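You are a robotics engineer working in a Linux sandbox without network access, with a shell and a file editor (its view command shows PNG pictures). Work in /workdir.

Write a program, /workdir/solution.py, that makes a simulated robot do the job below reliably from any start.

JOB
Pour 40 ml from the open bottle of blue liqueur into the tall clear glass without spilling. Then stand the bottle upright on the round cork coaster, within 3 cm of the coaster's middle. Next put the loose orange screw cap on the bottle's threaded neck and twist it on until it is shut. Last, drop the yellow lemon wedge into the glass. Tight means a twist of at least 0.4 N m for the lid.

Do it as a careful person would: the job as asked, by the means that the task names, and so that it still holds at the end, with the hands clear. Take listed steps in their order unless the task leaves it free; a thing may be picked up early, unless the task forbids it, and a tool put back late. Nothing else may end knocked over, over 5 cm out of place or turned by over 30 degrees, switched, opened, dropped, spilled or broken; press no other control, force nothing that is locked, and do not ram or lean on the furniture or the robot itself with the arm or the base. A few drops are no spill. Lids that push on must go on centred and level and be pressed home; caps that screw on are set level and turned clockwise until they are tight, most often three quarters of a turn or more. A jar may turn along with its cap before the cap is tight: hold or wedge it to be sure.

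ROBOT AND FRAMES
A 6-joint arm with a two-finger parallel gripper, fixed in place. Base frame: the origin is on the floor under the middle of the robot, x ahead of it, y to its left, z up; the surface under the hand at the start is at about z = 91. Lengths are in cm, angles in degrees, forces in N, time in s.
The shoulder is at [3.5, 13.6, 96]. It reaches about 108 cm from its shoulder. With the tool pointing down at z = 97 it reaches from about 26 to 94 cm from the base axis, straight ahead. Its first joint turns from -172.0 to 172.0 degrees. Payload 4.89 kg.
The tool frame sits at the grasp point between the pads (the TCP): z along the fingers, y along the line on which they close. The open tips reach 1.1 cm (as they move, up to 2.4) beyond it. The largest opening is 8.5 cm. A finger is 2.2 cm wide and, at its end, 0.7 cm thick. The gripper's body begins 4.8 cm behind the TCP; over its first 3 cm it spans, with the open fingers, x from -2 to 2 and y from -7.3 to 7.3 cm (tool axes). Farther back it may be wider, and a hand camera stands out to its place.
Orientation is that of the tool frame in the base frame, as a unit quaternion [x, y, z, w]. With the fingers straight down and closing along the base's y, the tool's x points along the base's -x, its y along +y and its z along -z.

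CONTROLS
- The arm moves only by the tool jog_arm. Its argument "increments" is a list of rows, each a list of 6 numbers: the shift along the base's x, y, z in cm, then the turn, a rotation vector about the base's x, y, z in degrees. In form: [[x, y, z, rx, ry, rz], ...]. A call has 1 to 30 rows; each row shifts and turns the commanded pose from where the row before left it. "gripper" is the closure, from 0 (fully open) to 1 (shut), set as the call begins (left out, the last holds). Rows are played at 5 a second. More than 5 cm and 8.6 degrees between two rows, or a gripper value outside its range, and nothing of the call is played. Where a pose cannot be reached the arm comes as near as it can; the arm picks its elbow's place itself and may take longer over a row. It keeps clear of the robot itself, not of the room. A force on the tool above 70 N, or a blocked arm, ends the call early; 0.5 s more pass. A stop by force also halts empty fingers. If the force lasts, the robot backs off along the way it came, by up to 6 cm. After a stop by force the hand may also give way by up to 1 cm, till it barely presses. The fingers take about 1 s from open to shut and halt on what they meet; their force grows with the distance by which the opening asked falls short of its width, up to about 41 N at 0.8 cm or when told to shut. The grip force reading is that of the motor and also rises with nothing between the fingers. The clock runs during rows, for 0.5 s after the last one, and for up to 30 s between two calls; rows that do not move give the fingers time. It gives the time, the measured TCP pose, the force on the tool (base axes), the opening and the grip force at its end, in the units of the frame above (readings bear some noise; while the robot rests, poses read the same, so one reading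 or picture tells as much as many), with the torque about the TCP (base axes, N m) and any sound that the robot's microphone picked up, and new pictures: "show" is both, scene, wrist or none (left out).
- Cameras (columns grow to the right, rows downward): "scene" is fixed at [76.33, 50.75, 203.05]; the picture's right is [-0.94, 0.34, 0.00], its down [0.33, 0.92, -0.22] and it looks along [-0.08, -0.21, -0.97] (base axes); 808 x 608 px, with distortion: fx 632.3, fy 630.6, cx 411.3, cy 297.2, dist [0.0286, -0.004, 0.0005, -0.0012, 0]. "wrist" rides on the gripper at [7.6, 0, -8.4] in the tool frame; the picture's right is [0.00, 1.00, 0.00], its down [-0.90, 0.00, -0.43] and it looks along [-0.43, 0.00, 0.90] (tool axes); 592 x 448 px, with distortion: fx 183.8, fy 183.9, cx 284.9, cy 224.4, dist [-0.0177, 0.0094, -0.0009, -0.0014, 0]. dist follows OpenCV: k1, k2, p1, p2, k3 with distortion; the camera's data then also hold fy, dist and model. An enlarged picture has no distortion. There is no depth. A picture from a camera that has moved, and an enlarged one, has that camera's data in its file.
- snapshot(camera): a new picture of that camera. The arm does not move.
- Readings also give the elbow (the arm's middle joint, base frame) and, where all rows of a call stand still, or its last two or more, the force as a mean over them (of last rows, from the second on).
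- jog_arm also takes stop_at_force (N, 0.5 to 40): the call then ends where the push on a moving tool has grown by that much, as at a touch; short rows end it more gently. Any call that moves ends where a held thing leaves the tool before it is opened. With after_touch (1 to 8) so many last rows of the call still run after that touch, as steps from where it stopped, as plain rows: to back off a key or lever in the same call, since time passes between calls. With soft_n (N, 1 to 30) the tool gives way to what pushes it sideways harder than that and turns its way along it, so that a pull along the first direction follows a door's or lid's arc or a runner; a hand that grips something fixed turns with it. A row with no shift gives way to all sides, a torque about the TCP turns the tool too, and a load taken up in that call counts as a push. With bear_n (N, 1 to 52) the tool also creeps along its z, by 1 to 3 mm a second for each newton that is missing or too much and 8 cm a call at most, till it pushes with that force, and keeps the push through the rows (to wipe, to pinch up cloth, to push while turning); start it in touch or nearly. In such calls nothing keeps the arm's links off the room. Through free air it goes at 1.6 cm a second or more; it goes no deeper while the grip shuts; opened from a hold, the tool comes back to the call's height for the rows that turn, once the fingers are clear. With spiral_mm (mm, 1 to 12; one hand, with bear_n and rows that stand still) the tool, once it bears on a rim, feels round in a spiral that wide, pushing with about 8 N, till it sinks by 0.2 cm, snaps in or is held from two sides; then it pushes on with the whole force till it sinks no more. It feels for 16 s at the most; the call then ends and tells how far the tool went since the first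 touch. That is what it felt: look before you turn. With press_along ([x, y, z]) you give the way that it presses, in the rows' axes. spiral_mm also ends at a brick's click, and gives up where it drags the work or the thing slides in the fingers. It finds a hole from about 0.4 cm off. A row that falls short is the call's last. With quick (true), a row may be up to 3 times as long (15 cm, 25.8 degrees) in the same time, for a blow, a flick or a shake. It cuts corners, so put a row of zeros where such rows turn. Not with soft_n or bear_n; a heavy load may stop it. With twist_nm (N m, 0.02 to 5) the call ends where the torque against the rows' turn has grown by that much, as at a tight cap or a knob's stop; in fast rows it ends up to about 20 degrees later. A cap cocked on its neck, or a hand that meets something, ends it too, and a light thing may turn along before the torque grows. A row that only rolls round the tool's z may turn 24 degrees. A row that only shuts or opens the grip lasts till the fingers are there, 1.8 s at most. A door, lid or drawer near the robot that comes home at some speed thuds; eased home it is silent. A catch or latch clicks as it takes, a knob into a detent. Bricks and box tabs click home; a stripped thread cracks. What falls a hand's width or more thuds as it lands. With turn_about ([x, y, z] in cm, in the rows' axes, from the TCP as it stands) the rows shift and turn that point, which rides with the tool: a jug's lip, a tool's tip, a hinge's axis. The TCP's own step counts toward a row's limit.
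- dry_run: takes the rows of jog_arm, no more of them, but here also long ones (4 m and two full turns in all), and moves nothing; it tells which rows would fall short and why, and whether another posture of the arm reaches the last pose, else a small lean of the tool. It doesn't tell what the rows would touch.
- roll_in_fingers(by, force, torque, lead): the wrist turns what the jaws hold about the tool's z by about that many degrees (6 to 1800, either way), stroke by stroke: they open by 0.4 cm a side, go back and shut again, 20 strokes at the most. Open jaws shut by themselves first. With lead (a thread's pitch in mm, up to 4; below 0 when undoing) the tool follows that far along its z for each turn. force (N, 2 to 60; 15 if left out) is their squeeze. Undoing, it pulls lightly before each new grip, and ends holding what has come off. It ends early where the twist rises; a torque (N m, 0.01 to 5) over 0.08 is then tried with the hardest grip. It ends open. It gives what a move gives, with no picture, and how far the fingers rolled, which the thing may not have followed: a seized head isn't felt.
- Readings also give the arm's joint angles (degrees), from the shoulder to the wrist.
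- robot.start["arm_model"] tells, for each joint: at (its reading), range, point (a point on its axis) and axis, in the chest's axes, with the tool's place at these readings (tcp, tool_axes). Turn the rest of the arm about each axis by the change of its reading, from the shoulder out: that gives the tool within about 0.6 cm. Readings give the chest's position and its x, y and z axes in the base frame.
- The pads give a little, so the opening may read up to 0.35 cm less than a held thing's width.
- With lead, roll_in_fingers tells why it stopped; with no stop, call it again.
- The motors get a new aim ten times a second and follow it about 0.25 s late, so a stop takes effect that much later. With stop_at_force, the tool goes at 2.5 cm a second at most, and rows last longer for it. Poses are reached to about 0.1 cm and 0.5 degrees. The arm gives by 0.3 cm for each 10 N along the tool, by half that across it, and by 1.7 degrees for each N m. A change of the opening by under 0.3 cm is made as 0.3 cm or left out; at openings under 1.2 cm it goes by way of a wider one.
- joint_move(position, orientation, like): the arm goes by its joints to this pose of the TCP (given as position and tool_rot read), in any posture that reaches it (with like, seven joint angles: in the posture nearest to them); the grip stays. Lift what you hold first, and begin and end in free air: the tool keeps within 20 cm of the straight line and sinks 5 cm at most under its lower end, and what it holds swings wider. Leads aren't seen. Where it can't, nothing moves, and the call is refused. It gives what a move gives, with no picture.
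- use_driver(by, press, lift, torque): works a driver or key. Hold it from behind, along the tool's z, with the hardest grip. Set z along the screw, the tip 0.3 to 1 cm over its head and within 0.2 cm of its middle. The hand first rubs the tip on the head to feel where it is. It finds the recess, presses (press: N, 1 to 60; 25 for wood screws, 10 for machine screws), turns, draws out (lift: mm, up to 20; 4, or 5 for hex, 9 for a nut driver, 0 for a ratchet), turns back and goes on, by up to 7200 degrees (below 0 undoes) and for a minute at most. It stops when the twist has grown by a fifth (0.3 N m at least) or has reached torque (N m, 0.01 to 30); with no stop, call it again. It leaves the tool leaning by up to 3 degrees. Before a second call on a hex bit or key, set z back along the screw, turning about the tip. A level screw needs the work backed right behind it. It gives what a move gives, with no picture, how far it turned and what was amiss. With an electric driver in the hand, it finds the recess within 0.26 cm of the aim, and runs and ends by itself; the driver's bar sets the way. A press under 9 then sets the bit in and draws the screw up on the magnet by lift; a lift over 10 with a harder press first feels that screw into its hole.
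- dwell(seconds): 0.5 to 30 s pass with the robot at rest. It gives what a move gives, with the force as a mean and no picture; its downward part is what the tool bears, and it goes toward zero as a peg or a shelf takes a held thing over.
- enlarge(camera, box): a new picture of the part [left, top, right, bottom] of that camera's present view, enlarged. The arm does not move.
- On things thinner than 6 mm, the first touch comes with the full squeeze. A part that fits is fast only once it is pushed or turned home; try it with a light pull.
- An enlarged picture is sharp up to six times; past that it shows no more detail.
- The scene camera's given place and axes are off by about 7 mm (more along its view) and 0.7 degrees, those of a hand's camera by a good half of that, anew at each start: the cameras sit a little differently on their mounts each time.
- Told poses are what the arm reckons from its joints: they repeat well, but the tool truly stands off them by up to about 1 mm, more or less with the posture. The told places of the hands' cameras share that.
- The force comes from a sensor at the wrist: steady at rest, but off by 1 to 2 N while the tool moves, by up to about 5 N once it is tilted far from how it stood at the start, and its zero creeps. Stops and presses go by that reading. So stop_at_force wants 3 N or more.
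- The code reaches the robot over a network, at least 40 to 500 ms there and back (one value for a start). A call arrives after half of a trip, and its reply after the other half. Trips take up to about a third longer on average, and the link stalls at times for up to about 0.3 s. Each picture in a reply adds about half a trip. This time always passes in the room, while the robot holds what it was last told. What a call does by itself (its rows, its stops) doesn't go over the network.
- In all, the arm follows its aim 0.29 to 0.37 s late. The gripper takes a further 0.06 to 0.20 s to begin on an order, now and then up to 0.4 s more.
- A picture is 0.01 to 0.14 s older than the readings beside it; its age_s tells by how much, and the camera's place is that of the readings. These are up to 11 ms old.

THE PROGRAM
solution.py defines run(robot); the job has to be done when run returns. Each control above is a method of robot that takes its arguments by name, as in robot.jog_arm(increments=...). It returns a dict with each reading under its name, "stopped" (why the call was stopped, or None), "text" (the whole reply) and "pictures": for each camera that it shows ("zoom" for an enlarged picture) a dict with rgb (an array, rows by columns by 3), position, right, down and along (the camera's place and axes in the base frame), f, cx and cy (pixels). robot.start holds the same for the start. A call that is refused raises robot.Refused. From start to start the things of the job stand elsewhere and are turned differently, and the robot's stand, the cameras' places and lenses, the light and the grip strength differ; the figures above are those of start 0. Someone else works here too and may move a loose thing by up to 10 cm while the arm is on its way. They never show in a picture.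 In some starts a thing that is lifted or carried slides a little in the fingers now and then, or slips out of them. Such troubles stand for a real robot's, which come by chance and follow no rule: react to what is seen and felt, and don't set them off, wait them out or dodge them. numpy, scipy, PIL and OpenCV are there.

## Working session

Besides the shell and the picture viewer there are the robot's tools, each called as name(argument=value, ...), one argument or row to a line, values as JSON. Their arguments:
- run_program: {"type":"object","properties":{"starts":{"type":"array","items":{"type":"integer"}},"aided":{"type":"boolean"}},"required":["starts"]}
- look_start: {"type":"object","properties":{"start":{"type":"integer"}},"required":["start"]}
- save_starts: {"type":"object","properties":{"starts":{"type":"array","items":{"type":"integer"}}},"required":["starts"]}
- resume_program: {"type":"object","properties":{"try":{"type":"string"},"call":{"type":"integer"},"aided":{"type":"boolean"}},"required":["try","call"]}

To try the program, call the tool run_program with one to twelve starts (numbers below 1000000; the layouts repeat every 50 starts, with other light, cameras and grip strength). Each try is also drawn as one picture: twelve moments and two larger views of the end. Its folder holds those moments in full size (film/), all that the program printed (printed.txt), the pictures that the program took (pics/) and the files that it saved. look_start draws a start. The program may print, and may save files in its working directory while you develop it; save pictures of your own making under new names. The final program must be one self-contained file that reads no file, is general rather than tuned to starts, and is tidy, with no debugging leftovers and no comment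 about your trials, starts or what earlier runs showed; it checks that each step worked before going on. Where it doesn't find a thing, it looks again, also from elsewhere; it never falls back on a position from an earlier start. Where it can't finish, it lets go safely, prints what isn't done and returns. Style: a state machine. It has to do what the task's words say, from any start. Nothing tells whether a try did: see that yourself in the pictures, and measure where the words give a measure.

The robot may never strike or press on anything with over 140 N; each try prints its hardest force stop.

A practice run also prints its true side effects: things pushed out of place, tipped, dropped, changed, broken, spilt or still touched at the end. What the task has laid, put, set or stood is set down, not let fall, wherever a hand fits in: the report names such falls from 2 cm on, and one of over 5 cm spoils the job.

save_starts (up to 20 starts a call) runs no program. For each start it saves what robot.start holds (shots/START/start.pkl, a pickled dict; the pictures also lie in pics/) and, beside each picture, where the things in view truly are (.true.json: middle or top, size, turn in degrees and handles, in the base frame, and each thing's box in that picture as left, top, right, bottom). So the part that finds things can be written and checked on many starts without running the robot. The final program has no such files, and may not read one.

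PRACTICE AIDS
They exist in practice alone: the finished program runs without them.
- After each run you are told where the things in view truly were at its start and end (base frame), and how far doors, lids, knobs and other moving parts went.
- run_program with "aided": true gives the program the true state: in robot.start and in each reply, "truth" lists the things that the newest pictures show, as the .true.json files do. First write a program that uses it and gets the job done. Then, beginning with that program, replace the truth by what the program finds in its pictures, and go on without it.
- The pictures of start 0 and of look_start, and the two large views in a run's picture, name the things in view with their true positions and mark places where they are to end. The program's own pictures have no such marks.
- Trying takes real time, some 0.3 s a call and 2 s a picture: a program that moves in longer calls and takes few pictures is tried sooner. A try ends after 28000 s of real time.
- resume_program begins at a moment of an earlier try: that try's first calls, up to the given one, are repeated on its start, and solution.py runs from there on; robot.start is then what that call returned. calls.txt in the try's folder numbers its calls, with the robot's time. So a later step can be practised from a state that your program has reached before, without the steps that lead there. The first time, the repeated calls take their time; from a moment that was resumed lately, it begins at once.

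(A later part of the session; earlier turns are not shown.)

```bash
cd /workdir/dev; cat src/c_vision.py
```

```text
# ---------------------------------------------------------------- pictures

class View:
    """A picture with its camera; `mount` (shift, turn) corrects the camera's told pose."""

    def __init__(self, picture, mount):
        self.rgb = picture["rgb"].astype(np.float32)
        self.told_place = np.array(picture["position"], float)
        self.told_axes = np.column_stack([picture[axis] for axis in ("right", "down", "along")])
        self.focal = np.array([picture["f"], picture.get("fy") or picture["f"]])
        self.middle = np.array([picture["cx"], picture["cy"]])
        self.size = np.array(self.rgb.shape[1::-1])
        self.lens = np.zeros(5) if picture.get("dist") is None else np.array(picture["dist"], float)
        self.place, self.axes = self.mounted(mount)

    def mounted(self, mount):
        return self.told_place + self.told_axes @ mount[:3], self.told_axes @ turn(mount[3:], 1)

    def rays(self, points):
        """The points in the camera's own axes."""
        return (np.asarray(points, float) - self.place) @ self.axes

    def landing(self, rays, heights, mount):
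        """Where rays would meet their heights if the camera were mounted otherwise."""
        place, axes = self.mounted(mount)
        rays = rays @ axes.T
        return place[:2] + rays[..., :2] * ((heights - place[2]) / rays[..., 2])[..., None]

    def pixels(self, points):
        rays = self.rays(points)
        x, y = np.moveaxis(rays[..., :2] / np.maximum(rays[..., 2:], 0.01), -1, 0).clip(-2, 2)
        k1, k2, p1, p2, k3 = self.lens
        r2 = x * x + y * y
        gain = 1 + r2 * (k1 + r2 * (k2 + r2 * k3))
        return self.middle + self.focal * np.stack([x * gain + 2 * p1 * x * y + p2 * (r2 + 2 * x * x),
                                                    y * gain + 2 * p2 * x * y + p1 * (r2 + 2 * y * y)], -1)

    def shows(self, points):
        pixels = self.pixels(points)
        return ((pixels >= 0) & (pixels <= self.size - 1)).all(-1)

    def colours(self, grid):
        """The picture resampled at a grid of points in space."""
        pixels = self.pixels(grid).astype(np.float32)
        pitch = np.median(norm(np.diff(pixels, axis=1), axis=-1))
        source = blur(self.rgb, min(0.45 * pitch, 6)) if pitch > 1.5 else self.rgb
        return cv2.remap(source, pixels, None, cv2.INTER_LINEAR, borderMode=cv2.BORDER_REPLICATE)


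def level_grid(spot, half, step, height):
    span = np.arange(-half, half + step / 2, step)
    x, y = np.meshgrid(spot[0] + span, spot[1] + span)
    return np.dstack([x, y, np.full_like(x, COUNTER + height)])


def blur(image, sigma):
    return cv2.GaussianBlur(image, (0, 0), sigma)


def lightness(colours):
    return np.log(colours.mean(-1) + 15)


def tints(colours):
    """Red against blue, and green against red, each as a share of the brightness."""
    red, green, blue = np.moveaxis(colours, -1, 0)
    total = red + green + blue + 40
    return (red - blue) / total, (green - red) / total


def shifted(image, right, down):
    move = np.float32([[1, 0, right], [0, 1, down]])
    return cv2.warpAffine(image, move, image.shape[::-1], flags=cv2.INTER_LINEAR | cv2.WARP_INVERSE_MAP,
                          borderMode=cv2.BORDER_REPLICATE)


def ring_score(image, radius, width, full, count):
    """For each pixel, how much of the circle round it is a thin ridge `full` high (0 to 1)."""
    score = np.zeros_like(image)
    for angle in np.arange(count) * 2 * np.pi / count:
        c, s = np.cos(angle), np.sin(angle)
        ridge = image - np.maximum(shifted(image, width * c, width * s), shifted(image, -width * c, -width * s))
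        score += shifted(np.clip(ridge / full, 0, 1), radius * c, radius * s)
    return score / count


def summit(grid, score, least):
    """The middle of the highest peak of a score, or None if it is too low."""
    top = grid[np.unravel_index(score.argmax(), score.shape)]
    weights = np.maximum(score - 0.8 * score.max(), 0) * (norm(grid - top, axis=-1) < 0.6)
    return np.tensordot(weights, grid[..., :2], 2) / weights.sum() if score.max() >= least else None


def find_bottle(view, spot, half, base=0.0):
    """A dark mouth over an orange collar over blue liquid."""
    step = 0.16 if half > 8 else 0.08
    grid = level_grid(spot, half, step, base + BOTTLE_HEIGHT)
    mouth = ring_score(-blur(lightness(view.colours(grid)), 0.06 / step), MOUTH_RADIUS / step, 0.4 / step, 0.1, 16)
    warm = tints(view.colours(grid - (BOTTLE_HEIGHT - COLLAR_TOP + 0.2) * UP))[0]
    collar = ring_score(blur(warm, 0.11 / step), 1.6 / step, 0.7 / step, 0.05, 16)
    warm = tints(view.colours(grid - 16 * UP))[0]
    blue = blur(np.clip((cv2.blur(warm, (int(20 / step),) * 2) - warm) / 0.05, 0, 1), 1.5 / step)
    return summit(grid, np.cbrt(mouth * collar * blue) * view.shows(grid), 0.5)


def find_glass(view, spot, half, empty):
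    """A thin dark ring at the height of the rim; an empty glass is hardly darker than the counter."""
    step = 0.14 if half > 8 else 0.07
    grid = level_grid(spot, half + RIM_RADIUS + 1, step, GLASS_HEIGHT)
    light = blur(lightness(view.colours(grid)), 0.09 / step)
    score = ring_score(-light, RIM_RADIUS / step, 0.45 / step, 0.06, 28) * view.shows(grid)
    score *= abs(grid[..., :2] - spot).max(-1) <= half
    if empty:
        shade = cv2.blur(light, (int(12 / step),) * 2) - blur(light, 1.2 / step)
        score *= np.clip(1.8 - shade / 0.15, 0, 1)
    return summit(grid, score, 0.52)


def find_low_things(view, spot, half, height, covered):
    """Coaster, cap and wedges by colour and size: {name: (spot, azimuth of its length)}.

    What lies behind the upright cylinders (spot, radius, height) in `covered` is left out.
    """
    step = 0.2 if half > 8 else 0.08
    grid = level_grid(spot, half, step, height)
    warm, leaf = (tint - np.median(tint) for tint in tints(view.colours(grid)))
    yellow = blur(warm + leaf / 2, 0.12 / step) * view.shows(grid)
    rays = grid - view.place
    for axis, radius, tall in covered:
        share = ((axis - view.place[:2]) * rays[..., :2]).sum(-1) / (rays[..., :2] ** 2 + 1e-6).sum(-1)
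        top = max((COUNTER + tall - view.place[2]) / rays[0, 0, 2], 0)
        nearest = view.place[:2] + share.clip(top, 1)[..., None] * rays[..., :2]
        yellow[norm(nearest - axis, axis=-1) < radius] = 0
    count, labels, stats, _ = cv2.connectedComponentsWithStats((yellow > 0.05).astype(np.uint8))
    found = {}
    for label in range(1, count):
        if stats[label, cv2.CC_STAT_AREA] * step ** 2 < 3:
            continue
        blob = labels == label
        strength = np.percentile(yellow[blob], 80)
        blob &= yellow > strength / 2
        points = grid[blob][:, :2]
        spreads, directions = np.linalg.eigh(np.cov(points.T))
        width, length = 4 * np.sqrt(np.maximum(spreads, 0))
        hue = np.median(leaf[blob] / np.maximum(warm[blob], 0.01))
        misfits = {
            "coaster": [(width - 9.7) / 1.5, (length - 9.8) / 1.2, (hue + 0.45) / 0.25],
            "cap": [(width - 3.35) / 0.7, (length - 3.9) / 1.4, (hue + 0.45) / 0.25],
            "lemon": [(width - 2.1) / 0.9, (length - 4.7) / 1.2, (hue + 0.17) / 0.2],
            "lime": [(width - 2.2) / 1.0, (length - 4.5) / 1.2, (hue - 0.45) / 0.35],
        }
        name = min(misfits, key=lambda key: norm(misfits[key]))
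        misfit = norm(misfits[name]) + max(0.09 - strength, 0) * 40
        rank = misfit + norm(points.mean(0) - spot) / half
        if misfit < 1.5 and rank < found.get(name, [np.inf])[0]:
            found[name] = rank, points.mean(0), azimuth_of(directions[:, 1])
    return {name: (spot, lengthwise) for name, (_, spot, lengthwise) in found.items()}


def counter_edges(view, spots):
    """The two directions of the counter's edges, from the straight lines round the things."""
    grid = level_grid(np.mean(spots, 0), 55, 0.3, 0)
    light = blur(lightness(view.colours(grid)), 1.0)
    slope = cv2.Scharr(light, cv2.CV_32F, 1, 0) + 1j * cv2.Scharr(light, cv2.CV_32F, 0, 1)
    weights = np.minimum(abs(slope), 1.0) ** 2 * cv2.erode(view.shows(grid).astype(np.uint8), np.ones((9, 9)))
    angles = np.degrees(np.angle(slope)) % 90
    votes = np.bincount(np.round(angles).astype(int).ravel() % 90, weights.ravel(), 90)
    return turn(UP, np.argmax(sum(np.roll(votes, k) for k in range(-2, 3))))[:2, :2]


def outline(view, spot, radius, foot, top, reach):
    """Points on the outline of an upright orange cylinder, each at the height of the edge that forms it."""
    angles = np.radians(np.arange(0, 360, 4))
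    outward = np.column_stack([np.cos(angles), np.sin(angles), 0 * angles])
    rim = at(spot, 0) + radius * outward
    facing = ((view.place - rim) * outward).sum(1) > 0
    rim[:, 2] += np.where(facing, foot, top)
    offsets = np.linspace(-reach, reach, 61)
    scans = rim[:, None] + offsets[:, None] * outward[:, None]
    colours = cv2.GaussianBlur(view.colours(scans), (0, 1), 1.2)
    warm = tints(colours)[0]
    drop = warm[:, :-6] - warm[:, 6:]
    rows = np.arange(len(angles))
    near = abs(np.arange(drop.shape[1]) - drop.argmax(1)[:, None]) <= 4
    weights = np.maximum(drop, 0) * near + 1e-9
    edge = (weights * offsets[3:-3]).sum(1) / weights.sum(1)
    good = (drop[rows, drop.argmax(1)] > 0.035) & view.shows(scans).all(1)
    return (rim + edge[:, None] * outward)[good]


def fit_round(view, spot, radius, foot, top, reaches):
    """The axis of an upright orange cylinder near a spot and the points of its outline; None if it isn't there."""
    for reach in reaches:
        points = outline(view, spot, radius, foot, top, reach)
        if len(points) < 20:
            return None, points
        fit = least_squares(lambda centre: norm(points[:, :2] - centre, axis=1) - radius, spot, loss="cauchy",
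                            f_scale=reach / 8)
        spot = fit.x
    return spot if (abs(fit.fun) < reach / 4).sum() >= 22 else None, points


def find_collar(view, middle, axes, shifts):
    """The one among the shifts that lays a ring, square to axes[:, 0], on the bottle's orange collar; or None."""
    warm = blur(tints(view.rgb)[0], 1.0)
    angles = np.radians(np.arange(0, 360, 10))
    ring = np.column_stack([0 * angles, np.cos(angles), np.sin(angles)]) @ axes.T
    points = middle + shifts.reshape(-1, 1, 3) + (COLLAR_RADIUS - 0.13) * ring
    width = int(0.8 * view.focal[0] / norm(middle - view.place)) | 1
    thin = cv2.morphologyEx(warm, cv2.MORPH_TOPHAT, cv2.getStructuringElement(cv2.MORPH_ELLIPSE, (width, width)))
    score = cv2.remap(np.clip(thin / 0.15, 0, 1), view.pixels(points).astype(np.float32), None, cv2.INTER_LINEAR).mean(1)
    weights = np.maximum(score - 0.92 * score.max(), 0)
    return weights @ shifts.reshape(-1, 3) / weights.sum() if score.max() > 0.5 else None


def find_neck(view, spot, base):
    """The axis of the standing bottle, to a millimetre, from a close-up of its collar; or None."""
    shifts = level_grid((0, 0), 3.0, 0.1, -COUNTER)
    shift = find_collar(view, at(spot, base + (COLLAR_FOOT + COLLAR_TOP) / 2), level(0), shifts)
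    if shift is None:
        return None
    return fit_round(view, spot + shift[:2], COLLAR_RADIUS, base + COLLAR_FOOT, base + COLLAR_TOP, (0.4, 0.3))[0]


def gauge(view, spot):
    """The volume in the glass, from the blue that begins at its floor and ends at the edges of the surface."""
    heights = np.arange(0.2, 5.6, 0.02)

    def rises(side):
        wall = np.array([heading(azimuth_of(side * (view.place[:2] - spot)) + off) for off in range(-35, 36)])
        logs = np.log(blur(view.colours(at(spot, 0) + BORE_RADIUS * wall + heights[:, None, None] * UP), 1.0) + 8)
        rise = np.pad(np.sort(logs[8:] - logs[:-8], 1)[:, 11:-11].mean(1), ((4, 4), (0, 0)))
        return rise[:, 2] - rise[:, 0], rise.mean(1)

    def edge(profile, near, reach):
        inside = abs(heights - heights[near]) < reach
        return np.average(heights[inside], weights=np.maximum(profile[inside] - profile[inside].max() / 2, 1e-9))

    (blue, light), (far_blue, _) = rises(1), rises(-1)
    floor = np.clip(blue, 0, 0.12) * (abs(heights - GLASS_FLOOR) < 0.6)
    far = maximum_filter1d(np.clip(-far_blue, 0, 0.2), 9)
    scores = (floor[:, None] + far + np.clip(-light, 0, 0.2)) * (heights > heights[:, None] + 0.1)
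    low, high = np.unravel_index(scores.argmax(), scores.shape)
    dbg("gauge %.2f %.2f floor %.3f far %.3f light %.3f" % (heights[low], heights[high], floor[low], far[high], light[high]))
    if far[high] < 0.03:
        return FILM if floor.max() > 0.04 else 0.0
    depth = (edge(-light, high, 0.13) + edge(-far_blue, high, 0.19)) / 2 - edge(blue, low, 0.13)
    return max(np.pi * BORE_RADIUS ** 2 * (depth - MENISCUS), FILM)


def holds_wedge(view, spot):
    """Whether a yellow patch lies in the blue at the bottom of the glass."""
    grid = level_grid(spot, 6, 0.08, 2.8)
    yellow = blur(sum(tint - np.median(tint) for tint in tints(view.colours(grid))), 5)
    dbg("yellow", yellow[norm(grid[..., :2] - spot, axis=-1) < 2.6].max())
    return yellow[norm(grid[..., :2] - spot, axis=-1) < 2.6].max() > 0.025


def edge_misses(view, foot):
    """How far the near and the far edge of the held cap's outline stand out from where they should be."""
    points = outline(view, foot[:2], CAP_RADIUS, foot[2] - COUNTER, foot[2] - COUNTER + CAP_HEIGHT, 0.7)
    outward, toward = (points - foot)[:, :2], (view.place - foot)[:2]
    facing = outward @ toward / norm(outward, axis=1) / norm(toward)
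    arcs = [norm(outward[side * facing > 0.75], axis=1) - CAP_RADIUS for side in (1, -1)]
    return np.array([np.median(arc) if len(arc) > 5 else np.inf for arc in arcs])
```

```bash
cd /workdir/dev; cat src/d_robot.py
```

```text
# ---------------------------------------------------------------- arm and cameras

class Arm:
    """The robot's moves, and its newest readings."""

    def __init__(self, robot):
        self.robot = robot
        self.note(robot.start)

    def note(self, reply):
        self.time, self.stopped, self.gap = reply["time"], bool(reply["stopped"]), reply["finger_gap"]
        self.place = np.array(reply["position"], float)
        self.axes = Rotation.from_quat(reply["tool_rot"]).as_matrix()
        self.joints = np.delete(np.array(reply["joint angles"], float), 2)
        self.force = np.array(reply.get("mean force", reply["ft_force"]), float)
        self.torque = np.array(reply["wrist_torque"], float)

    def jog(self, rows, **options):
        self.note(self.robot.jog_arm(increments=np.asarray(rows, float).tolist(), **options))

    def rest(self, seconds):
        self.note(self.robot.dwell(seconds=seconds))

    def open_to(self, gap):
        self.jog([STILL] * 3, gripper=float(1 - gap / OPEN))

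    def glide(self, places, axes, speed, **options):
        """Pass through poses, easing in and out, at `speed` cm a row; an unasked stop is trouble."""
        places = np.vstack([self.place, places])
        turns = Rotation.from_matrix([self.axes, *axes])
        angles = np.degrees((turns[1:] * turns[:-1].inv()).magnitude())
        marks = np.r_[0, np.cumsum(np.maximum(norm(np.diff(places, axis=0), axis=1), angles / 1.75) / speed + 1e-6)]
        ends = np.linspace(0, marks[-1], int(marks[-1] / 26) + 2)
        for first, last in zip(ends, ends[1:]):
            count = int(last - first) + 4
            pace = np.minimum(np.minimum(np.arange(count) + 1, count - np.arange(count)), 4)
            stops = np.minimum(first + (last - first) * np.cumsum(pace) / pace.sum(), marks[-1])
            way = np.column_stack([np.interp(stops, marks, column) for column in places.T])
            turning = np.array([self.axes, *Slerp(marks, turns)(stops).as_matrix()])
            self.jog(np.hstack([np.diff(way, axis=0, prepend=[self.place]), turn_between(turning[:-1], turning[1:])]),
                     **options)
            if self.stopped and options:
                return
            if self.stopped or norm(self.place - way[-1]) > 1.5:
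                raise Trouble("the arm was held up")

    def line(self, place, axes=None, speed=3.0, **options):
        self.glide([place], [self.axes if axes is None else axes], speed, **options)

    def settle(self, place, axes):
        """Go straight to a pose and take out what is left of the miss."""
        self.line(place, axes)
        if norm(place - self.place) > 0.08 or norm(turn_between(self.axes, axes)) > 0.4:
            self.line(place, axes)

    def unload(self):
        """Take back what the arm has given under a push from below."""
        for _ in range(3):
            if self.force[2] > 4:
                self.jog([[0, 0, self.force[2] * 0.05 / 5, 0, 0, 0]] * 5)

    def touch(self, shift, force, speed=0.4):
        """Move until something is touched; tells whether it was."""
        self.line(self.place + shift, speed=speed, stop_at_force=force)
        return self.stopped

    def drive(self, joints):
        place, axes, _ = skeleton(joints)
        self.note(self.robot.joint_move(position=place.tolist(), like=np.insert(joints, 2, 0).tolist(),
                                        orientation=Rotation.from_matrix(axes).as_quat().tolist()))
        if self.stopped or abs(self.joints - joints).max() > 10:
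            raise Trouble("the wrist did not change its posture")

    def follow(self, corners, speed):
        """Follow a path in joint space. Where the wrist changes its posture, the joints are driven directly."""
        path = joint_path(corners, 2.0)
        for leg in np.split(path, np.flatnonzero(np.diff(np.sign(path[:, 4]))) + 1):
            if leg[0, 4] * self.joints[4] < 0:
                self.drive(leg[0])
            self.glide(*skeleton(leg)[:2], speed)


class Camera:
    """One of the two cameras, with the correction of its mount."""

    def __init__(self, arm, name):
        self.arm, self.name, self.mount = arm, name, np.zeros(6)
        self.first = View(arm.robot.start["pictures"][name], self.mount)
        self.first_tool = arm.place, arm.axes

    def snapshot(self):
        return View(self.arm.robot.snapshot(camera=self.name)["pictures"][self.name], self.mount)

    def close_up(self, point, radius):
        """An enlarged picture round a point."""
        if self.name == "wrist":
            point = self.first_tool[0] + self.first_tool[1] @ ((point - self.arm.place) @ self.arm.axes)
        ball = self.first.pixels(point + radius * np.vstack([np.eye(3), -np.eye(3)]))
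        size = self.first.size
        half = size * np.clip((np.ptp(ball, axis=0) / size).max() * 0.55, 1 / 12, 1 / 2)
        middle = np.clip(self.first.pixels(point), half, size - half)
        box = np.r_[middle - half, middle + half].round().tolist()
        return View(self.arm.robot.enlarge(camera=self.name, box=box)["pictures"]["zoom"], self.mount)


def fit_hand_mount(sightings, spot):
    """The mount that brings the coaster's outlines, seen in pairs from opposite sides, onto one circle a pair."""
    def misses(values):
        mount, centres = values[:6], values[6:].reshape(-1, 2)
        errors = [mount / (0.3, 0.3, 0.7, 0.35, 0.35, 0.35), (centres[0] - centres[1]) / 0.05]
        for view, points, pair in sightings:
            landed = view.landing(view.rays(points), points[:, 2], mount)
            errors.append((norm(landed - centres[pair], axis=1) - COASTER_RADIUS) / 0.05)
        return np.concatenate(errors)

    fit = least_squares(misses, np.r_[np.zeros(6), spot, spot], loss="soft_l1")
    return fit.x[:6], fit.x[6:8], 0.05 * np.median(abs(fit.fun))


def fit_scene_mount(view, seen, true):
    """The least correction of the fixed camera's mount that puts a point where it truly is."""
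    def misses(mount):
        return np.r_[mount / np.repeat([0.7, 0.7], 3), (view.landing(view.rays(seen), seen[2], mount) - true) / 0.05]
    return least_squares(misses, np.zeros(6)).x
```

```bash
cd /workdir/dev; sed -n 1,300p src/e_job.py
```

```text
# ---------------------------------------------------------------- the job

HEIGHTS = {"bottle": BOTTLE_HEIGHT, "glass": GLASS_HEIGHT, "coaster": 0.4, "cap": 1.2, "lemon": 0.3, "lime": 0.3}
SQUEEZES = {"bottle": 0.0, "cap": 0.0, "lemon": 1.35}  # the opening asked
HELD_GAPS = {"bottle": (6.7, 7.8), "cap": (3.1, 3.7), "lemon": (1.5, 5.0)}
WORK_AREA = [BASE[:2] + reach * heading(azimuth)[:2] for reach in (58, 86) for azimuth in (12, -12, 36, 60)]
STEPS = {"poured": "pour the measure", "stood": "stand the bottle on the coaster", "capped": "put the cap on",
         "tight": "twist the cap tight", "garnished": "drop the lemon wedge into the glass"}
MOST_VISITS = {"line_up": 30, "dose": 20, "take_cap": 12, "set_cap": 12, "take_lemon": 12, "recover": 16}


class Job:
    """A state machine: each state is a method that returns the name of the next one."""

    def __init__(self, robot):
        self.arm = Arm(robot)
        self.scene, self.hand = Camera(self.arm, "scene"), Camera(self.arm, "wrist")
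        self.room = Room(self.scene.first.place)
        self.room.note_arm(self.arm.joints, OPEN)
        self.seen = {}  # where the fixed camera last saw each thing that stands on the counter
        self.lengthwise = 0.0  # azimuth of the lemon wedge
        self.base = 0.0  # height of the bottle's foot above the counter
        self.calibrated, self.done = False, set()
        self.holding, self.origin, self.taken = None, None, None  # the held thing, its spot and the pose it was taken in
        self.grip, self.pour = None, None
        self.poured, self.doses, self.weight = 0.0, [], None
        self.cap, self.lean = None, 0  # the cap's foot in the tool frame, and the lean of the fingers on it
        self.edges = None  # how the hand camera saw the cap when it was taken
        self.wedge = None  # the wedge's middle and length in the tool frame
        self.failed = []  # the hand's axes in pinches that did not lift the wedge
        self.crowded = False  # whether the wedge has to be laid elsewhere, where the hand has room round it

    def run(self, state):
        visits = Counter()
        while state:
            visits[state] += 1
            if visits[state] > MOST_VISITS.get(state, 6):
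                state = "give_up"
            try:
                state = self.step(state)
            except (Trouble, self.arm.robot.Refused) as trouble:
                print(f"{state}: {trouble}")
                dbg("TROUBLE", trouble)
                state = None if state == "give_up" else "recover"
        undone = [words for step, words in STEPS.items() if step not in self.done]
        print("Not done: " + "; ".join(undone) if undone else f"Done, with {self.poured:.0f} ml in the glass.")

    def step(self, state):
        return getattr(self, state)()

    def next_state(self):
        if not self.calibrated:
            return "calibrate"
        if "stood" not in self.done:
            if norm(self.room.spots["coaster"] - BASE[:2]) > PALM_REACH:
                return "draw_coaster"
            if self.crowded:
                return "shift_lemon" if self.holding else "take_lemon"
            if self.holding != "bottle":
                return "take_bottle"
            return "stand_bottle" if "poured" in self.done else "aim"
        if "capped" not in self.done:
            return "set_cap" if self.holding else "take_cap"
        if "tight" not in self.done:
            return "tighten_cap"
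        if "garnished" not in self.done:
            return "take_lemon" if not self.holding else "shift_lemon" if self.crowded else "drop_lemon"
        return None

    # ------------------------------------------------------------ looking

    def find(self, view, name, spot, half):
        if name == "bottle":
            return find_bottle(view, spot, half, self.base)
        if name == "glass":
            return find_glass(view, spot, half, empty=half > 15 and not self.poured)
        covered = [(self.room.spots["bottle"], BOTTLE_RADIUS + 0.3, 31)] if "bottle" in self.room.spots else []
        if self.poured:
            covered.append((self.room.spots["glass"], RIM_RADIUS, 6))
        if "stood" in self.done:
            covered.append((self.room.spots["coaster"], COASTER_RADIUS + 0.7, COASTER_HEIGHT))
        found = find_low_things(view, spot, half + POSTS[name][0][0] + 1, HEIGHTS[name], covered)
        spot, lengthwise = found.get(name, (None, 0))
        if name == "lemon" and spot is not None:
            self.lengthwise = lengthwise
        return spot

    def top(self, name):
        return at(self.room.spots[name], HEIGHTS[name] + self.base * (name == "bottle"))

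    def hides(self, point, radius):
        return self.room.hidden(self.arm.joints, self.arm.gap, self.load(), point, radius) > 1.5

    def note(self, name, spot):
        self.seen[name] = spot
        self.room.put(name, spot)

    def watch(self):
        """Look at all that stands on the counter; returns the names of the things that have been moved."""
        view, moved = self.scene.snapshot(), []
        for name, before in self.seen.items():
            if not self.hides(self.top(name), POSTS[name][-1][0]):
                spot = self.find(view, name, before, 12)
                if spot is None:
                    dbg("missed", name)
                if spot is not None and norm(spot - before) > 1.2:
                    dbg("moved", name, before, spot, TRUE.get(name, {}).get("centre"))
                    self.note(name, spot)
                    moved.append(name)
        return moved

    def search(self, name):
        """Find a thing anew: where it was and then all over, with the fixed camera and then from the hand."""
        dbg("search", name)
        last = [self.room.spots[name]] if name in self.room.spots else []
        for camera, spot in itertools.product((self.scene, self.hand), last + WORK_AREA):
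            point = at(spot, HEIGHTS[name])
            if camera is self.hand and self.holding != "bottle":
                self.travel(plan_overview(self.room, spot), OVERHAND)
            elif self.hides(point, 12):
                self.stand_aside(point, 12)
            found = self.find(camera.close_up(point, 22), name, spot, 17)
            if found is not None:
                dbg("found", name, found, TRUE.get(name, {}).get("centre"))
                return self.note(name, found)
        raise Trouble(f"the {name} is nowhere to be seen")

    def look_at_cap(self):
        return self.hand.close_up(self.arm.place + self.arm.axes @ self.cap + UP, 3.5)

    def cap_edges(self, view, slide):
        """The edges of the held cap, had it slid so far along the fingers."""
        return edge_misses(view, self.arm.place + self.arm.axes @ (self.cap + (0, 0, slide)))

    def find_capped(self):
        """The axis of the capped bottle, from the hand above it."""
        spot, top = self.room.spots["bottle"], COASTER_HEIGHT + CAPPED_HEIGHT
        view = self.hand.close_up(at(spot, top - 1), 4.5)
        spot = fit_round(view, spot, CAP_RADIUS, top - CAP_HEIGHT, top, (1.2, 0.6, 0.3))[0]
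        dbg("capped", spot, TRUE.get("cap", {}).get("centre"), TRUE.get("bottle", {}).get("tilt"))
        if spot is None:
            raise Trouble("the cap is not on the bottle")
        self.room.put("bottle", spot)
        return spot

    # ------------------------------------------------------------ moving

    def load(self):
        return self.grip.load() if self.holding == "bottle" else SMALL_LOAD if self.holding else ()

    def go(self, joints, straight=False):
        corners = [self.arm.joints, joints]
        if not straight:
            corners = self.room.route(*corners, self.arm.gap, self.load(), self.holding == "bottle")
        self.arm.follow(corners, 3.2 if self.holding or straight else 4.4)
        self.check_hold()

    def travel(self, pose, posture, straight=False):
        joints = joints_for(*pose, posture)
        if joints is None:
            raise Trouble("a pose is out of reach")
        self.go(joints, straight)

    def stand_aside(self, point, radius):
        self.go(self.room.aside(self.arm.joints, self.arm.gap, self.load(), point, radius))

    def holds(self, name):
        return HELD_GAPS[name][0] < self.arm.gap < HELD_GAPS[name][1]

    def check_hold(self):
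        if self.holding and not self.holds(self.holding):
            raise Trouble(f"the {self.holding} is not in the fingers")

    def descend(self, look, pinch):
        self.arm.line(*look)
        self.arm.line(*pinch, speed=1.0, stop_at_force=8)
        if self.arm.stopped:
            raise Trouble("the fingers came down on something")

    def take(self, name, lift):
        """Shut the fingers on a thing and lift it."""
        self.arm.open_to(SQUEEZES[name])
        self.holding, self.origin, self.taken = name, self.room.spots.pop(name), self.arm.joints
        self.seen.pop(name, None)
        self.check_hold()
        self.arm.line(self.arm.place + lift * UP, speed=1.2)
        self.check_hold()

    def put_back(self):
        """Set the held thing down where it was taken, and draw the hand back."""
        arm, (place, axes, _) = self.arm, skeleton(self.taken)
        self.travel((place + 4 * UP, axes), np.sign(self.taken[4]))
        arm.touch(-5 * UP, 6)
        arm.open_to(min(arm.gap + 2.5, OPEN))
        self.note(self.holding, self.origin)
        self.holding = None
        arm.line(arm.place - 7.5 * axes[:, 2], speed=1.5)

    def tilt(self):
        return np.degrees(np.arccos(np.clip((self.arm.axes @ turn(Y, self.grip.pitch))[2, 0], -1, 1)))

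    def brim(self):
        """The tilt that brings the liqueur to the lip: at first a low guess from the bottle's weight."""
        return fit_brim(self.doses, 83.0 - 1.6 * (self.weight - 10.4)) + self.poured / ML_PER_DEGREE

    def tip(self, tilt, back):
        self.arm.glide(*zip(*[self.pour.pose(angle, back) for angle in np.linspace(self.tilt(), tilt, 12)]), 3.2)

    def right_bottle(self):
        """Draw the bottle back from the glass and bring it upright."""
        if norm(self.arm.place - self.pour.ready()[0]) < Pour.BACK / 2:
            self.tip(self.pour.flowing - 22, 0)
            self.arm.line(*self.pour.ready(Pour.BACK))
        self.tip(0, Pour.BACK)
        self.pour = None

    # ------------------------------------------------------------ states

    def survey(self):
        view, middle = self.scene.first, np.mean(WORK_AREA, 0)
        for name in HEIGHTS:
            spot = self.find(view, name, middle, 58)
            if spot is not None:
                self.note(name, spot)
        self.room.edges = counter_edges(view, WORK_AREA)
        for name in HEIGHTS:
            if name not in self.seen and name != "lime":
                self.search(name)
        return "calibrate"

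    def calibrate(self):
        """Correct the hand camera's mount on the coaster, and then the fixed camera's."""
        places, azimuth = plan_calibration(self.room)
        self.travel((places[0], downward(azimuth)), OVERHAND)
        spot, sightings = self.room.spots["coaster"], []
        for pair, roll in ((0, 0), (1, 0), (1, 180), (0, 180)):
            if pair and roll:
                self.arm.jog([[0, 0, 0, 0, 0, -20]] * 9)
            if sightings:
                self.arm.line(places[pair], downward(azimuth - roll))
            view = self.hand.close_up(self.top("coaster"), COASTER_RADIUS + 3.5)
            centre, points = fit_round(view, spot, COASTER_RADIUS, 0.0, COASTER_HEIGHT, (3.0, 1.2, 0.8))
            if centre is None:
                self.search("coaster")
                return "calibrate"
            sightings.append((view, points, pair))
        self.hand.mount, spot, miss = fit_hand_mount(sightings, spot)
        dbg("mount", self.hand.mount, spot, miss, TRUE.get("coaster", {}).get("centre"))
        before = self.seen["coaster"]
        self.search("coaster")
        if miss > 0.06 or norm(self.seen["coaster"] - before) > 1.2:
            return "calibrate"
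        view = self.scene.first
        self.scene.mount = fit_scene_mount(view, at(self.seen["coaster"], HEIGHTS["coaster"]), spot)
        for name, seen in self.seen.items():
            point = at(seen, HEIGHTS[name])
            self.note(name, view.landing(view.rays(point), point[2], self.scene.mount))
        self.room.put("coaster", spot)
        self.calibrated, self.crowded = True, bottle_would_block_lemon(self.room, self.lengthwise)
        return self.next_state()

    def draw_coaster(self):
        """Slide the coaster a little nearer, so that the palm will reach the cap."""
        if self.holding:
            self.put_back()
        arm, ((behind, axes), drawn) = self.arm, plan_drawing(self.room)
        arm.open_to(4.0)
        self.travel((behind + 4 * UP, axes), OVERHAND)
        self.descend((behind + 1.5 * UP, axes), (behind, axes))
        arm.line(*drawn, speed=0.4, stop_at_force=10)
        arm.line(behind + 4 * UP, speed=1.5)
        self.search("coaster")
        dbg("drawn", self.room.spots["coaster"], TRUE.get("coaster", {}).get("centre"))
        self.crowded = bottle_would_block_lemon(self.room, self.lengthwise)
        return self.next_state()

    def take_bottle(self):
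        arm, spot = self.arm, self.room.spots["bottle"]
        self.grip, azimuth = plan_bottle_grip(self.room, self.base)
        arm.open_to(OPEN)
        self.travel(self.grip.approach(spot, azimuth, self.base)[0], SIDEWAYS)
        if self.watch():
            return "take_bottle"
        spot = find_neck(self.hand.close_up(self.top("bottle") - 2 * UP, 5), spot, self.base)
        dbg("collar", spot, TRUE.get("bottle", {}).get("centre"))
        if spot is None:
            self.search("bottle")
            return "take_bottle"
        self.room.put("bottle", spot)
        look, short, around = self.grip.approach(spot, azimuth, self.base)
        for pose, speed in ((short, 3.0), (around, 1.2)):
            arm.line(*pose, speed=speed)
            arm.rest(0.5)
            if "bottle" in self.watch():
                arm.line(*short, speed=1.5)
                arm.line(*look)
                return "take_bottle"
        empty = arm.force[2]
        self.take("bottle", 4)
        arm.rest(0.5)
```

```bash
cd /workdir/dev; sed -n 300,580p src/e_job.py
```

```text
        arm.rest(0.5)
        dbg("weight", empty - arm.force[2])
        self.weight = self.weight or empty - arm.force[2]
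        return self.next_state()

    def aim(self):
        self.pour = None
        pour = plan_pour(self.room, self.grip, self.brim() + 2)
        self.travel(pour.pose(0, Pour.BACK), SIDEWAYS)
        if self.watch():
            return "aim"
        self.pour = pour
        self.tip(pour.flowing - 22, Pour.BACK)
        return "line_up"

    def line_up(self):
        """Bring the mouth over the glass, as the fixed camera sees the two."""
        arm, pour, grip = self.arm, self.pour, self.grip
        arm.line(*pour.ready())
        self.check_hold()
        axes = arm.axes @ turn(Y, grip.pitch)
        reach = (COLLAR_FOOT + COLLAR_TOP) / 2 - grip.height
        collar = arm.place + reach * axes[:, 0]
        view = self.scene.close_up((collar + self.top("glass")) / 2, 10)
        glass = self.find(view, "glass", pour.glass, 3)
        span = np.arange(-4, 4.05, 0.1)
        shift = find_collar(view, collar, axes, span[:, None, None] * axes[:, 0] + span[:, None] * axes[:, 2])
        dbg("line up", glass, TRUE.get("glass", {}).get("centre"), None if shift is None else shift @ axes)
        if glass is None or shift is None:
            self.right_bottle()
            self.search("glass")
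            return "aim"
        along, _, beyond = shift @ axes
        grip.height -= along
        grip.pitch -= np.degrees(np.arctan2(beyond, reach))
        moved = norm(glass - pour.glass)
        pour.glass = glass
        self.note("glass", glass)
        return "line_up" if max(moved, norm(shift)) > 1.0 else "dose"

    def dose(self):
        """Pour part of what is missing, by the clock, and then read the level."""
        arm, pour = self.arm, self.pour
        brim, portion = self.brim(), min(1.0 + 0.46 * (MEASURE - self.poured), 13.0)
        self.tip(brim + (portion / (2.5 * FLOW)) ** (2 / 3), 0)
        began, tilt = arm.time, self.tilt()
        waits = abs(outflow(tilt - brim, 2.3 + 0.2 * np.arange(9)) - portion).argmin()
        places, axes = map(np.array, zip(*[pour.pose(tilt - back) for back in (0, 1.5, 4, 8, 13, 17, 20, 22)]))
        arm.jog([*[STILL] * waits, *np.hstack([np.diff(places, axis=0), turn_between(axes[:-1], axes[1:])])])
        seconds = arm.time - began - 0.2
        arm.line(*pour.ready(Pour.BACK))
        self.check_hold()
        volume = gauge(self.hand.close_up(at(pour.glass, 2.5), 4.0), pour.glass)
        dbg("DOSE %.2f %.2f %.1f past %.2f wanted %.1f predicted %.1f got %.1f" % (tilt, seconds, volume, tilt - brim, portion, outflow(tilt - brim, seconds), volume - self.poured))
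        self.doses.append((tilt, seconds, self.poured, volume))
        self.poured = volume
        stalled = len(self.doses) > 4 and volume < self.doses[-5][2] + 2
        if volume < MEASURE - (3.0 if stalled else 1.3):
            return "give_up" if stalled else "line_up"
        self.done.add("poured")
        self.right_bottle()
        return "stand_bottle"

    def stand_bottle(self):
        arm, spot = self.arm, self.room.spots["coaster"]
        azimuth = cheapest(hold_options(self.room, spot, COASTER_HEIGHT, self.grip), "the coaster is out of reach")
        self.travel(self.grip.pose(spot, azimuth, 4.0), SIDEWAYS)
        view = self.scene.close_up(self.top("coaster"), 9)
        coaster = fit_round(view, spot, COASTER_RADIUS, 0.0, COASTER_HEIGHT, (1.0, 0.7))[0]
        dbg("coaster", coaster, TRUE.get("coaster", {}).get("centre"))
        if coaster is None or norm(coaster - spot) > 0.6:
            self.search("coaster")
            if norm(self.seen["coaster"] - spot) > 0.6:
                return self.next_state()
            self.travel(self.grip.pose(spot, azimuth, 4.0), SIDEWAYS)
        if not arm.touch(-5.5 * UP, 6):
            raise Trouble("the bottle did not come to rest")
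        arm.open_to(OPEN)
        self.holding, self.base = None, COASTER_HEIGHT
        self.note("bottle", spot)
        arm.line(arm.place - 7.5 * heading(azimuth), speed=1.5)
        arm.line(*self.grip.approach(spot, azimuth, self.base)[0])
        spot = find_neck(self.hand.close_up(self.top("bottle") - 2 * UP, 5), spot, self.base)
        dbg("collar", spot, TRUE.get("bottle", {}).get("centre"))
        if spot is None:
            raise Trouble("the bottle does not stand where it was put")
        self.note("bottle", spot)
        if norm(spot - self.room.spots["coaster"]) < COASTER_RADIUS - BOTTLE_RADIUS:
            self.done.add("stood")
            del self.seen["coaster"]
        return self.next_state()

    def take_cap(self):
        arm = self.arm
        self.watch()
        posture, azimuth, self.lean = plan_cap_grip(self.room)
        axes = downward(azimuth, self.lean)
        arm.open_to(5.5)
        self.travel(pinch_poses(self.room.spots["cap"], axes, 5.5, 0.5)[0], posture)
        view = self.hand.close_up(self.top("cap"), 4.5)
        spot = fit_round(view, self.room.spots["cap"], CAP_RADIUS, 0, CAP_HEIGHT, (1.2, 0.6, 0.3))[0]
        dbg("cap", spot, TRUE.get("cap", {}).get("centre"))
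        if spot is None:
            self.search("cap")
            return "take_cap"
        self.room.put("cap", spot)
        look, pinch = pinch_poses(spot, axes, 5.5, 0.5)
        self.descend(look, pinch)
        self.cap = (at(spot, 0) - arm.place) @ arm.axes * (1, 0, 1)
        arm.open_to(0)
        self.edges = self.cap_edges(self.look_at_cap(), 0.0)
        dbg("edges", self.edges)
        if abs(self.edges).max() > 0.5:
            arm.open_to(5.5)
            arm.line(*look, speed=1.5)
            return "take_cap"
        self.take("cap", 7)
        return "set_cap"

    def set_cap(self):
        arm = self.arm
        _, azimuth, stroke = plan_screwing(self.room, self.lean, self.cap)
        axes = downward(azimuth, self.lean)
        mouth = self.top("bottle")
        self.travel(cap_pose(mouth, self.cap, axes, HOVER), OVERHAND)
        view = self.look_at_cap()
        misfit, slide = min((norm(self.cap_edges(view, slide) - self.edges), slide) for slide in np.arange(-7, 8) / 10)
        dbg("cap slide", slide, misfit)
        self.cap[2] += slide
        if misfit > 0.17 or not 2.2 < self.cap[2] < 3.6:
            self.put_back()
            return "take_cap"
        spot = find_neck(self.hand.close_up(mouth - UP, 5), mouth[:2], self.base)
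        dbg("collar", spot, TRUE.get("bottle", {}).get("centre"))
        if spot is None:
            self.search("bottle")
            return "set_cap"
        self.room.put("bottle", spot)
        if norm(spot - self.room.spots["coaster"]) > 2.8:
            self.done.discard("stood")
            self.base = 0.0
            self.put_back()
            self.search("coaster")
            return "take_bottle"
        arm.settle(*cap_pose(spot, self.cap, axes, 0.8))
        arm.touch(-3.5 * UP, 5, 0.3)
        dbg("sunk", self.top("bottle") - arm.place - arm.axes @ self.cap, self.lean, stroke)
        rows = [STILL] * 3 + [[0, 0, 0, 0, 0, -8]] * (stroke // 8)
        while rows:
            arm.jog(rows[:30], bear_n=15, twist_nm=0.15, turn_about=(arm.axes @ self.cap).tolist(),
                    press_along=[0, 0, -1])
            rows = [] if arm.stopped else rows[30:]
        sunk = self.top("bottle") - arm.place - arm.axes @ self.cap
        dbg("sunk", sunk)
        arm.unload()
        if sunk[2] < 1.4:
            arm.line(arm.place + (3 + sunk[2]) * UP, speed=1.0)
            return "set_cap"
        arm.open_to(OPEN)
        self.holding = None
        self.done.add("capped")
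        del self.seen["bottle"]
        return "tighten_cap"

    def tighten_cap(self):
        """Turn the cap with the palm, pressing so hard that the bottle holds until the cap is tight."""
        arm = self.arm
        azimuth, above = plan_palm(self.room)
        self.go(above, straight=norm(arm.place - self.top("bottle")) < 5)
        spot = self.find_capped()
        self.travel(palm_pose(spot, azimuth, 0.6), OVERHAND, straight=True)
        arm.settle(*palm_pose(spot, azimuth, 0.6))
        zero, twists = arm.torque[2], [0.0]
        if not arm.touch(-1.3 * UP, 6):
            raise Trouble("the palm did not meet the cap")
        arm.jog([STILL] * 10, bear_n=45)
        arm.rest(0.5)
        while arm.joints[5] < 140 and min(twists[-2:]) < TIGHT + 0.04 and sum(twist > 0.3 for twist in twists) < 5:
            give = (arm.force - PALM_PUSH * UP) * (0.012, 0.012, 0.009)
            arm.jog([[*give, 0, 0, 0]] * 4 + [[0, 0, 0, 0, 0, -3.0 if max(twists) < 0.1 else -1.5]] * 9)
            twists.append(arm.torque[2] - zero)
            if arm.stopped or twists[-1] < max(twists) - 0.15 or norm(arm.place - palm_pose(spot, 0)[0]) > 0.9:
                break
        proud = arm.place[2] - palm_pose(spot, 0)[0][2]
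        dbg("twists", np.array(twists), "proud", proud)
        arm.unload()
        self.go(np.r_[above[:5], arm.joints[5]], straight=True)
        if norm(self.find_capped() - self.room.spots["coaster"]) > 3.0:
            raise Trouble("the bottle has crept off the coaster")
        if sum(twist > TIGHT for twist in twists) >= 2 and abs(proud) < 0.35:
            self.done.add("tight")
        return self.next_state()

    def take_lemon(self):
        arm = self.arm
        self.watch()
        before, planned = self.room.spots["lemon"], self.lengthwise
        posture, axes, gap = cheapest(lemon_grips(self.room, planned, self.failed), "no way to take the lemon wedge")
        arm.open_to(gap)
        self.travel(pinch_poses(before, axes, gap, 0.2)[0], posture)
        spot = self.find(self.hand.close_up(self.top("lemon"), 5), "lemon", before, 3)
        dbg("lemon", spot, self.lengthwise, TRUE.get("lemon", {}).get("centre"), TRUE.get("lemon", {}).get("yaw"), "lean", np.degrees(np.arccos(min(1, -axes[2, 2]))))
        if spot is None:
            self.search("lemon")
            spot = self.room.spots["lemon"]
            self.travel(pinch_poses(before, axes, gap, 0.2)[0], posture)
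        self.room.put("lemon", spot)
        if norm(spot - before) > 1.5 or abs((self.lengthwise - planned + 90) % 180 - 90) > 12:
            return "take_lemon"
        self.descend(*pinch_poses(spot, axes, gap, 0.2))
        self.wedge = (at(spot, WEDGE_HEIGHT / 2) - arm.place) @ arm.axes * (1, 0, 1), heading(self.lengthwise) @ arm.axes
        self.failed.append(axes)
        self.take("lemon", 6)
        self.failed.pop()
        self.crowded |= gap == ASKEW
        return self.next_state()

    def shift_lemon(self):
        self.crowded = False
        self.origin, self.taken = plan_laying(self.room, skeleton(self.taken)[1])
        self.put_back()
        return self.next_state()

    def drop_lemon(self):
        arm, before = self.arm, self.room.spots["glass"]
        posture, place, axes = plan_drop(self.room, *self.wedge)
        self.travel((place + 5 * UP, axes), posture)
        arm.line(place, axes, speed=1.5)
        glass = self.find(self.scene.close_up(self.top("glass"), 9), "glass", before, 0.8)
        dbg("glass", glass, TRUE.get("glass", {}).get("centre"))
        if glass is None:
            arm.line(place + 5 * UP, axes)
            self.search("glass")
            if norm(self.room.spots["glass"] - before) > 0.6:
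                return "drop_lemon"
            self.travel((place + 5 * UP, axes), posture)
            arm.line(place, axes, speed=1.5)
        self.check_hold()
        arm.open_to(min(arm.gap + 2.5, OPEN))
        self.holding = None
        arm.line(place + 5 * UP)
        self.stand_aside(at(before, 3), 12)
        if holds_wedge(self.scene.close_up(at(before, 3), 9), before):
            self.done.add("garnished")
        else:
            self.search("lemon")
        return self.next_state()

    def recover(self):
        """Get the hand clear, find out what it still holds and where things are, and go on."""
        arm = self.arm
        arm.rest(0.5)
        arm.unload()
        lost = self.holding if self.holding and not self.holds(self.holding) else None
        if lost:
            self.holding, self.pour = None, None
            arm.open_to(OPEN if lost == "bottle" else 5.5)
            self.room.put(lost, arm.place if arm.place[2] > COUNTER + 20 else self.origin)
        if self.pour:
            self.right_bottle()
        if not self.holding and self.room.clearance(arm.joints, arm.gap)[0] < 1.5:
            arm.line(arm.place - 7 * arm.axes[:, 2], speed=1.5)
        if lost:
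            self.search(lost)
        self.watch()
        return self.next_state()

    def give_up(self):
        if self.pour:
            self.right_bottle()
        if self.holding:
            self.put_back()


def run(robot):
    Job(robot).run("survey")
```

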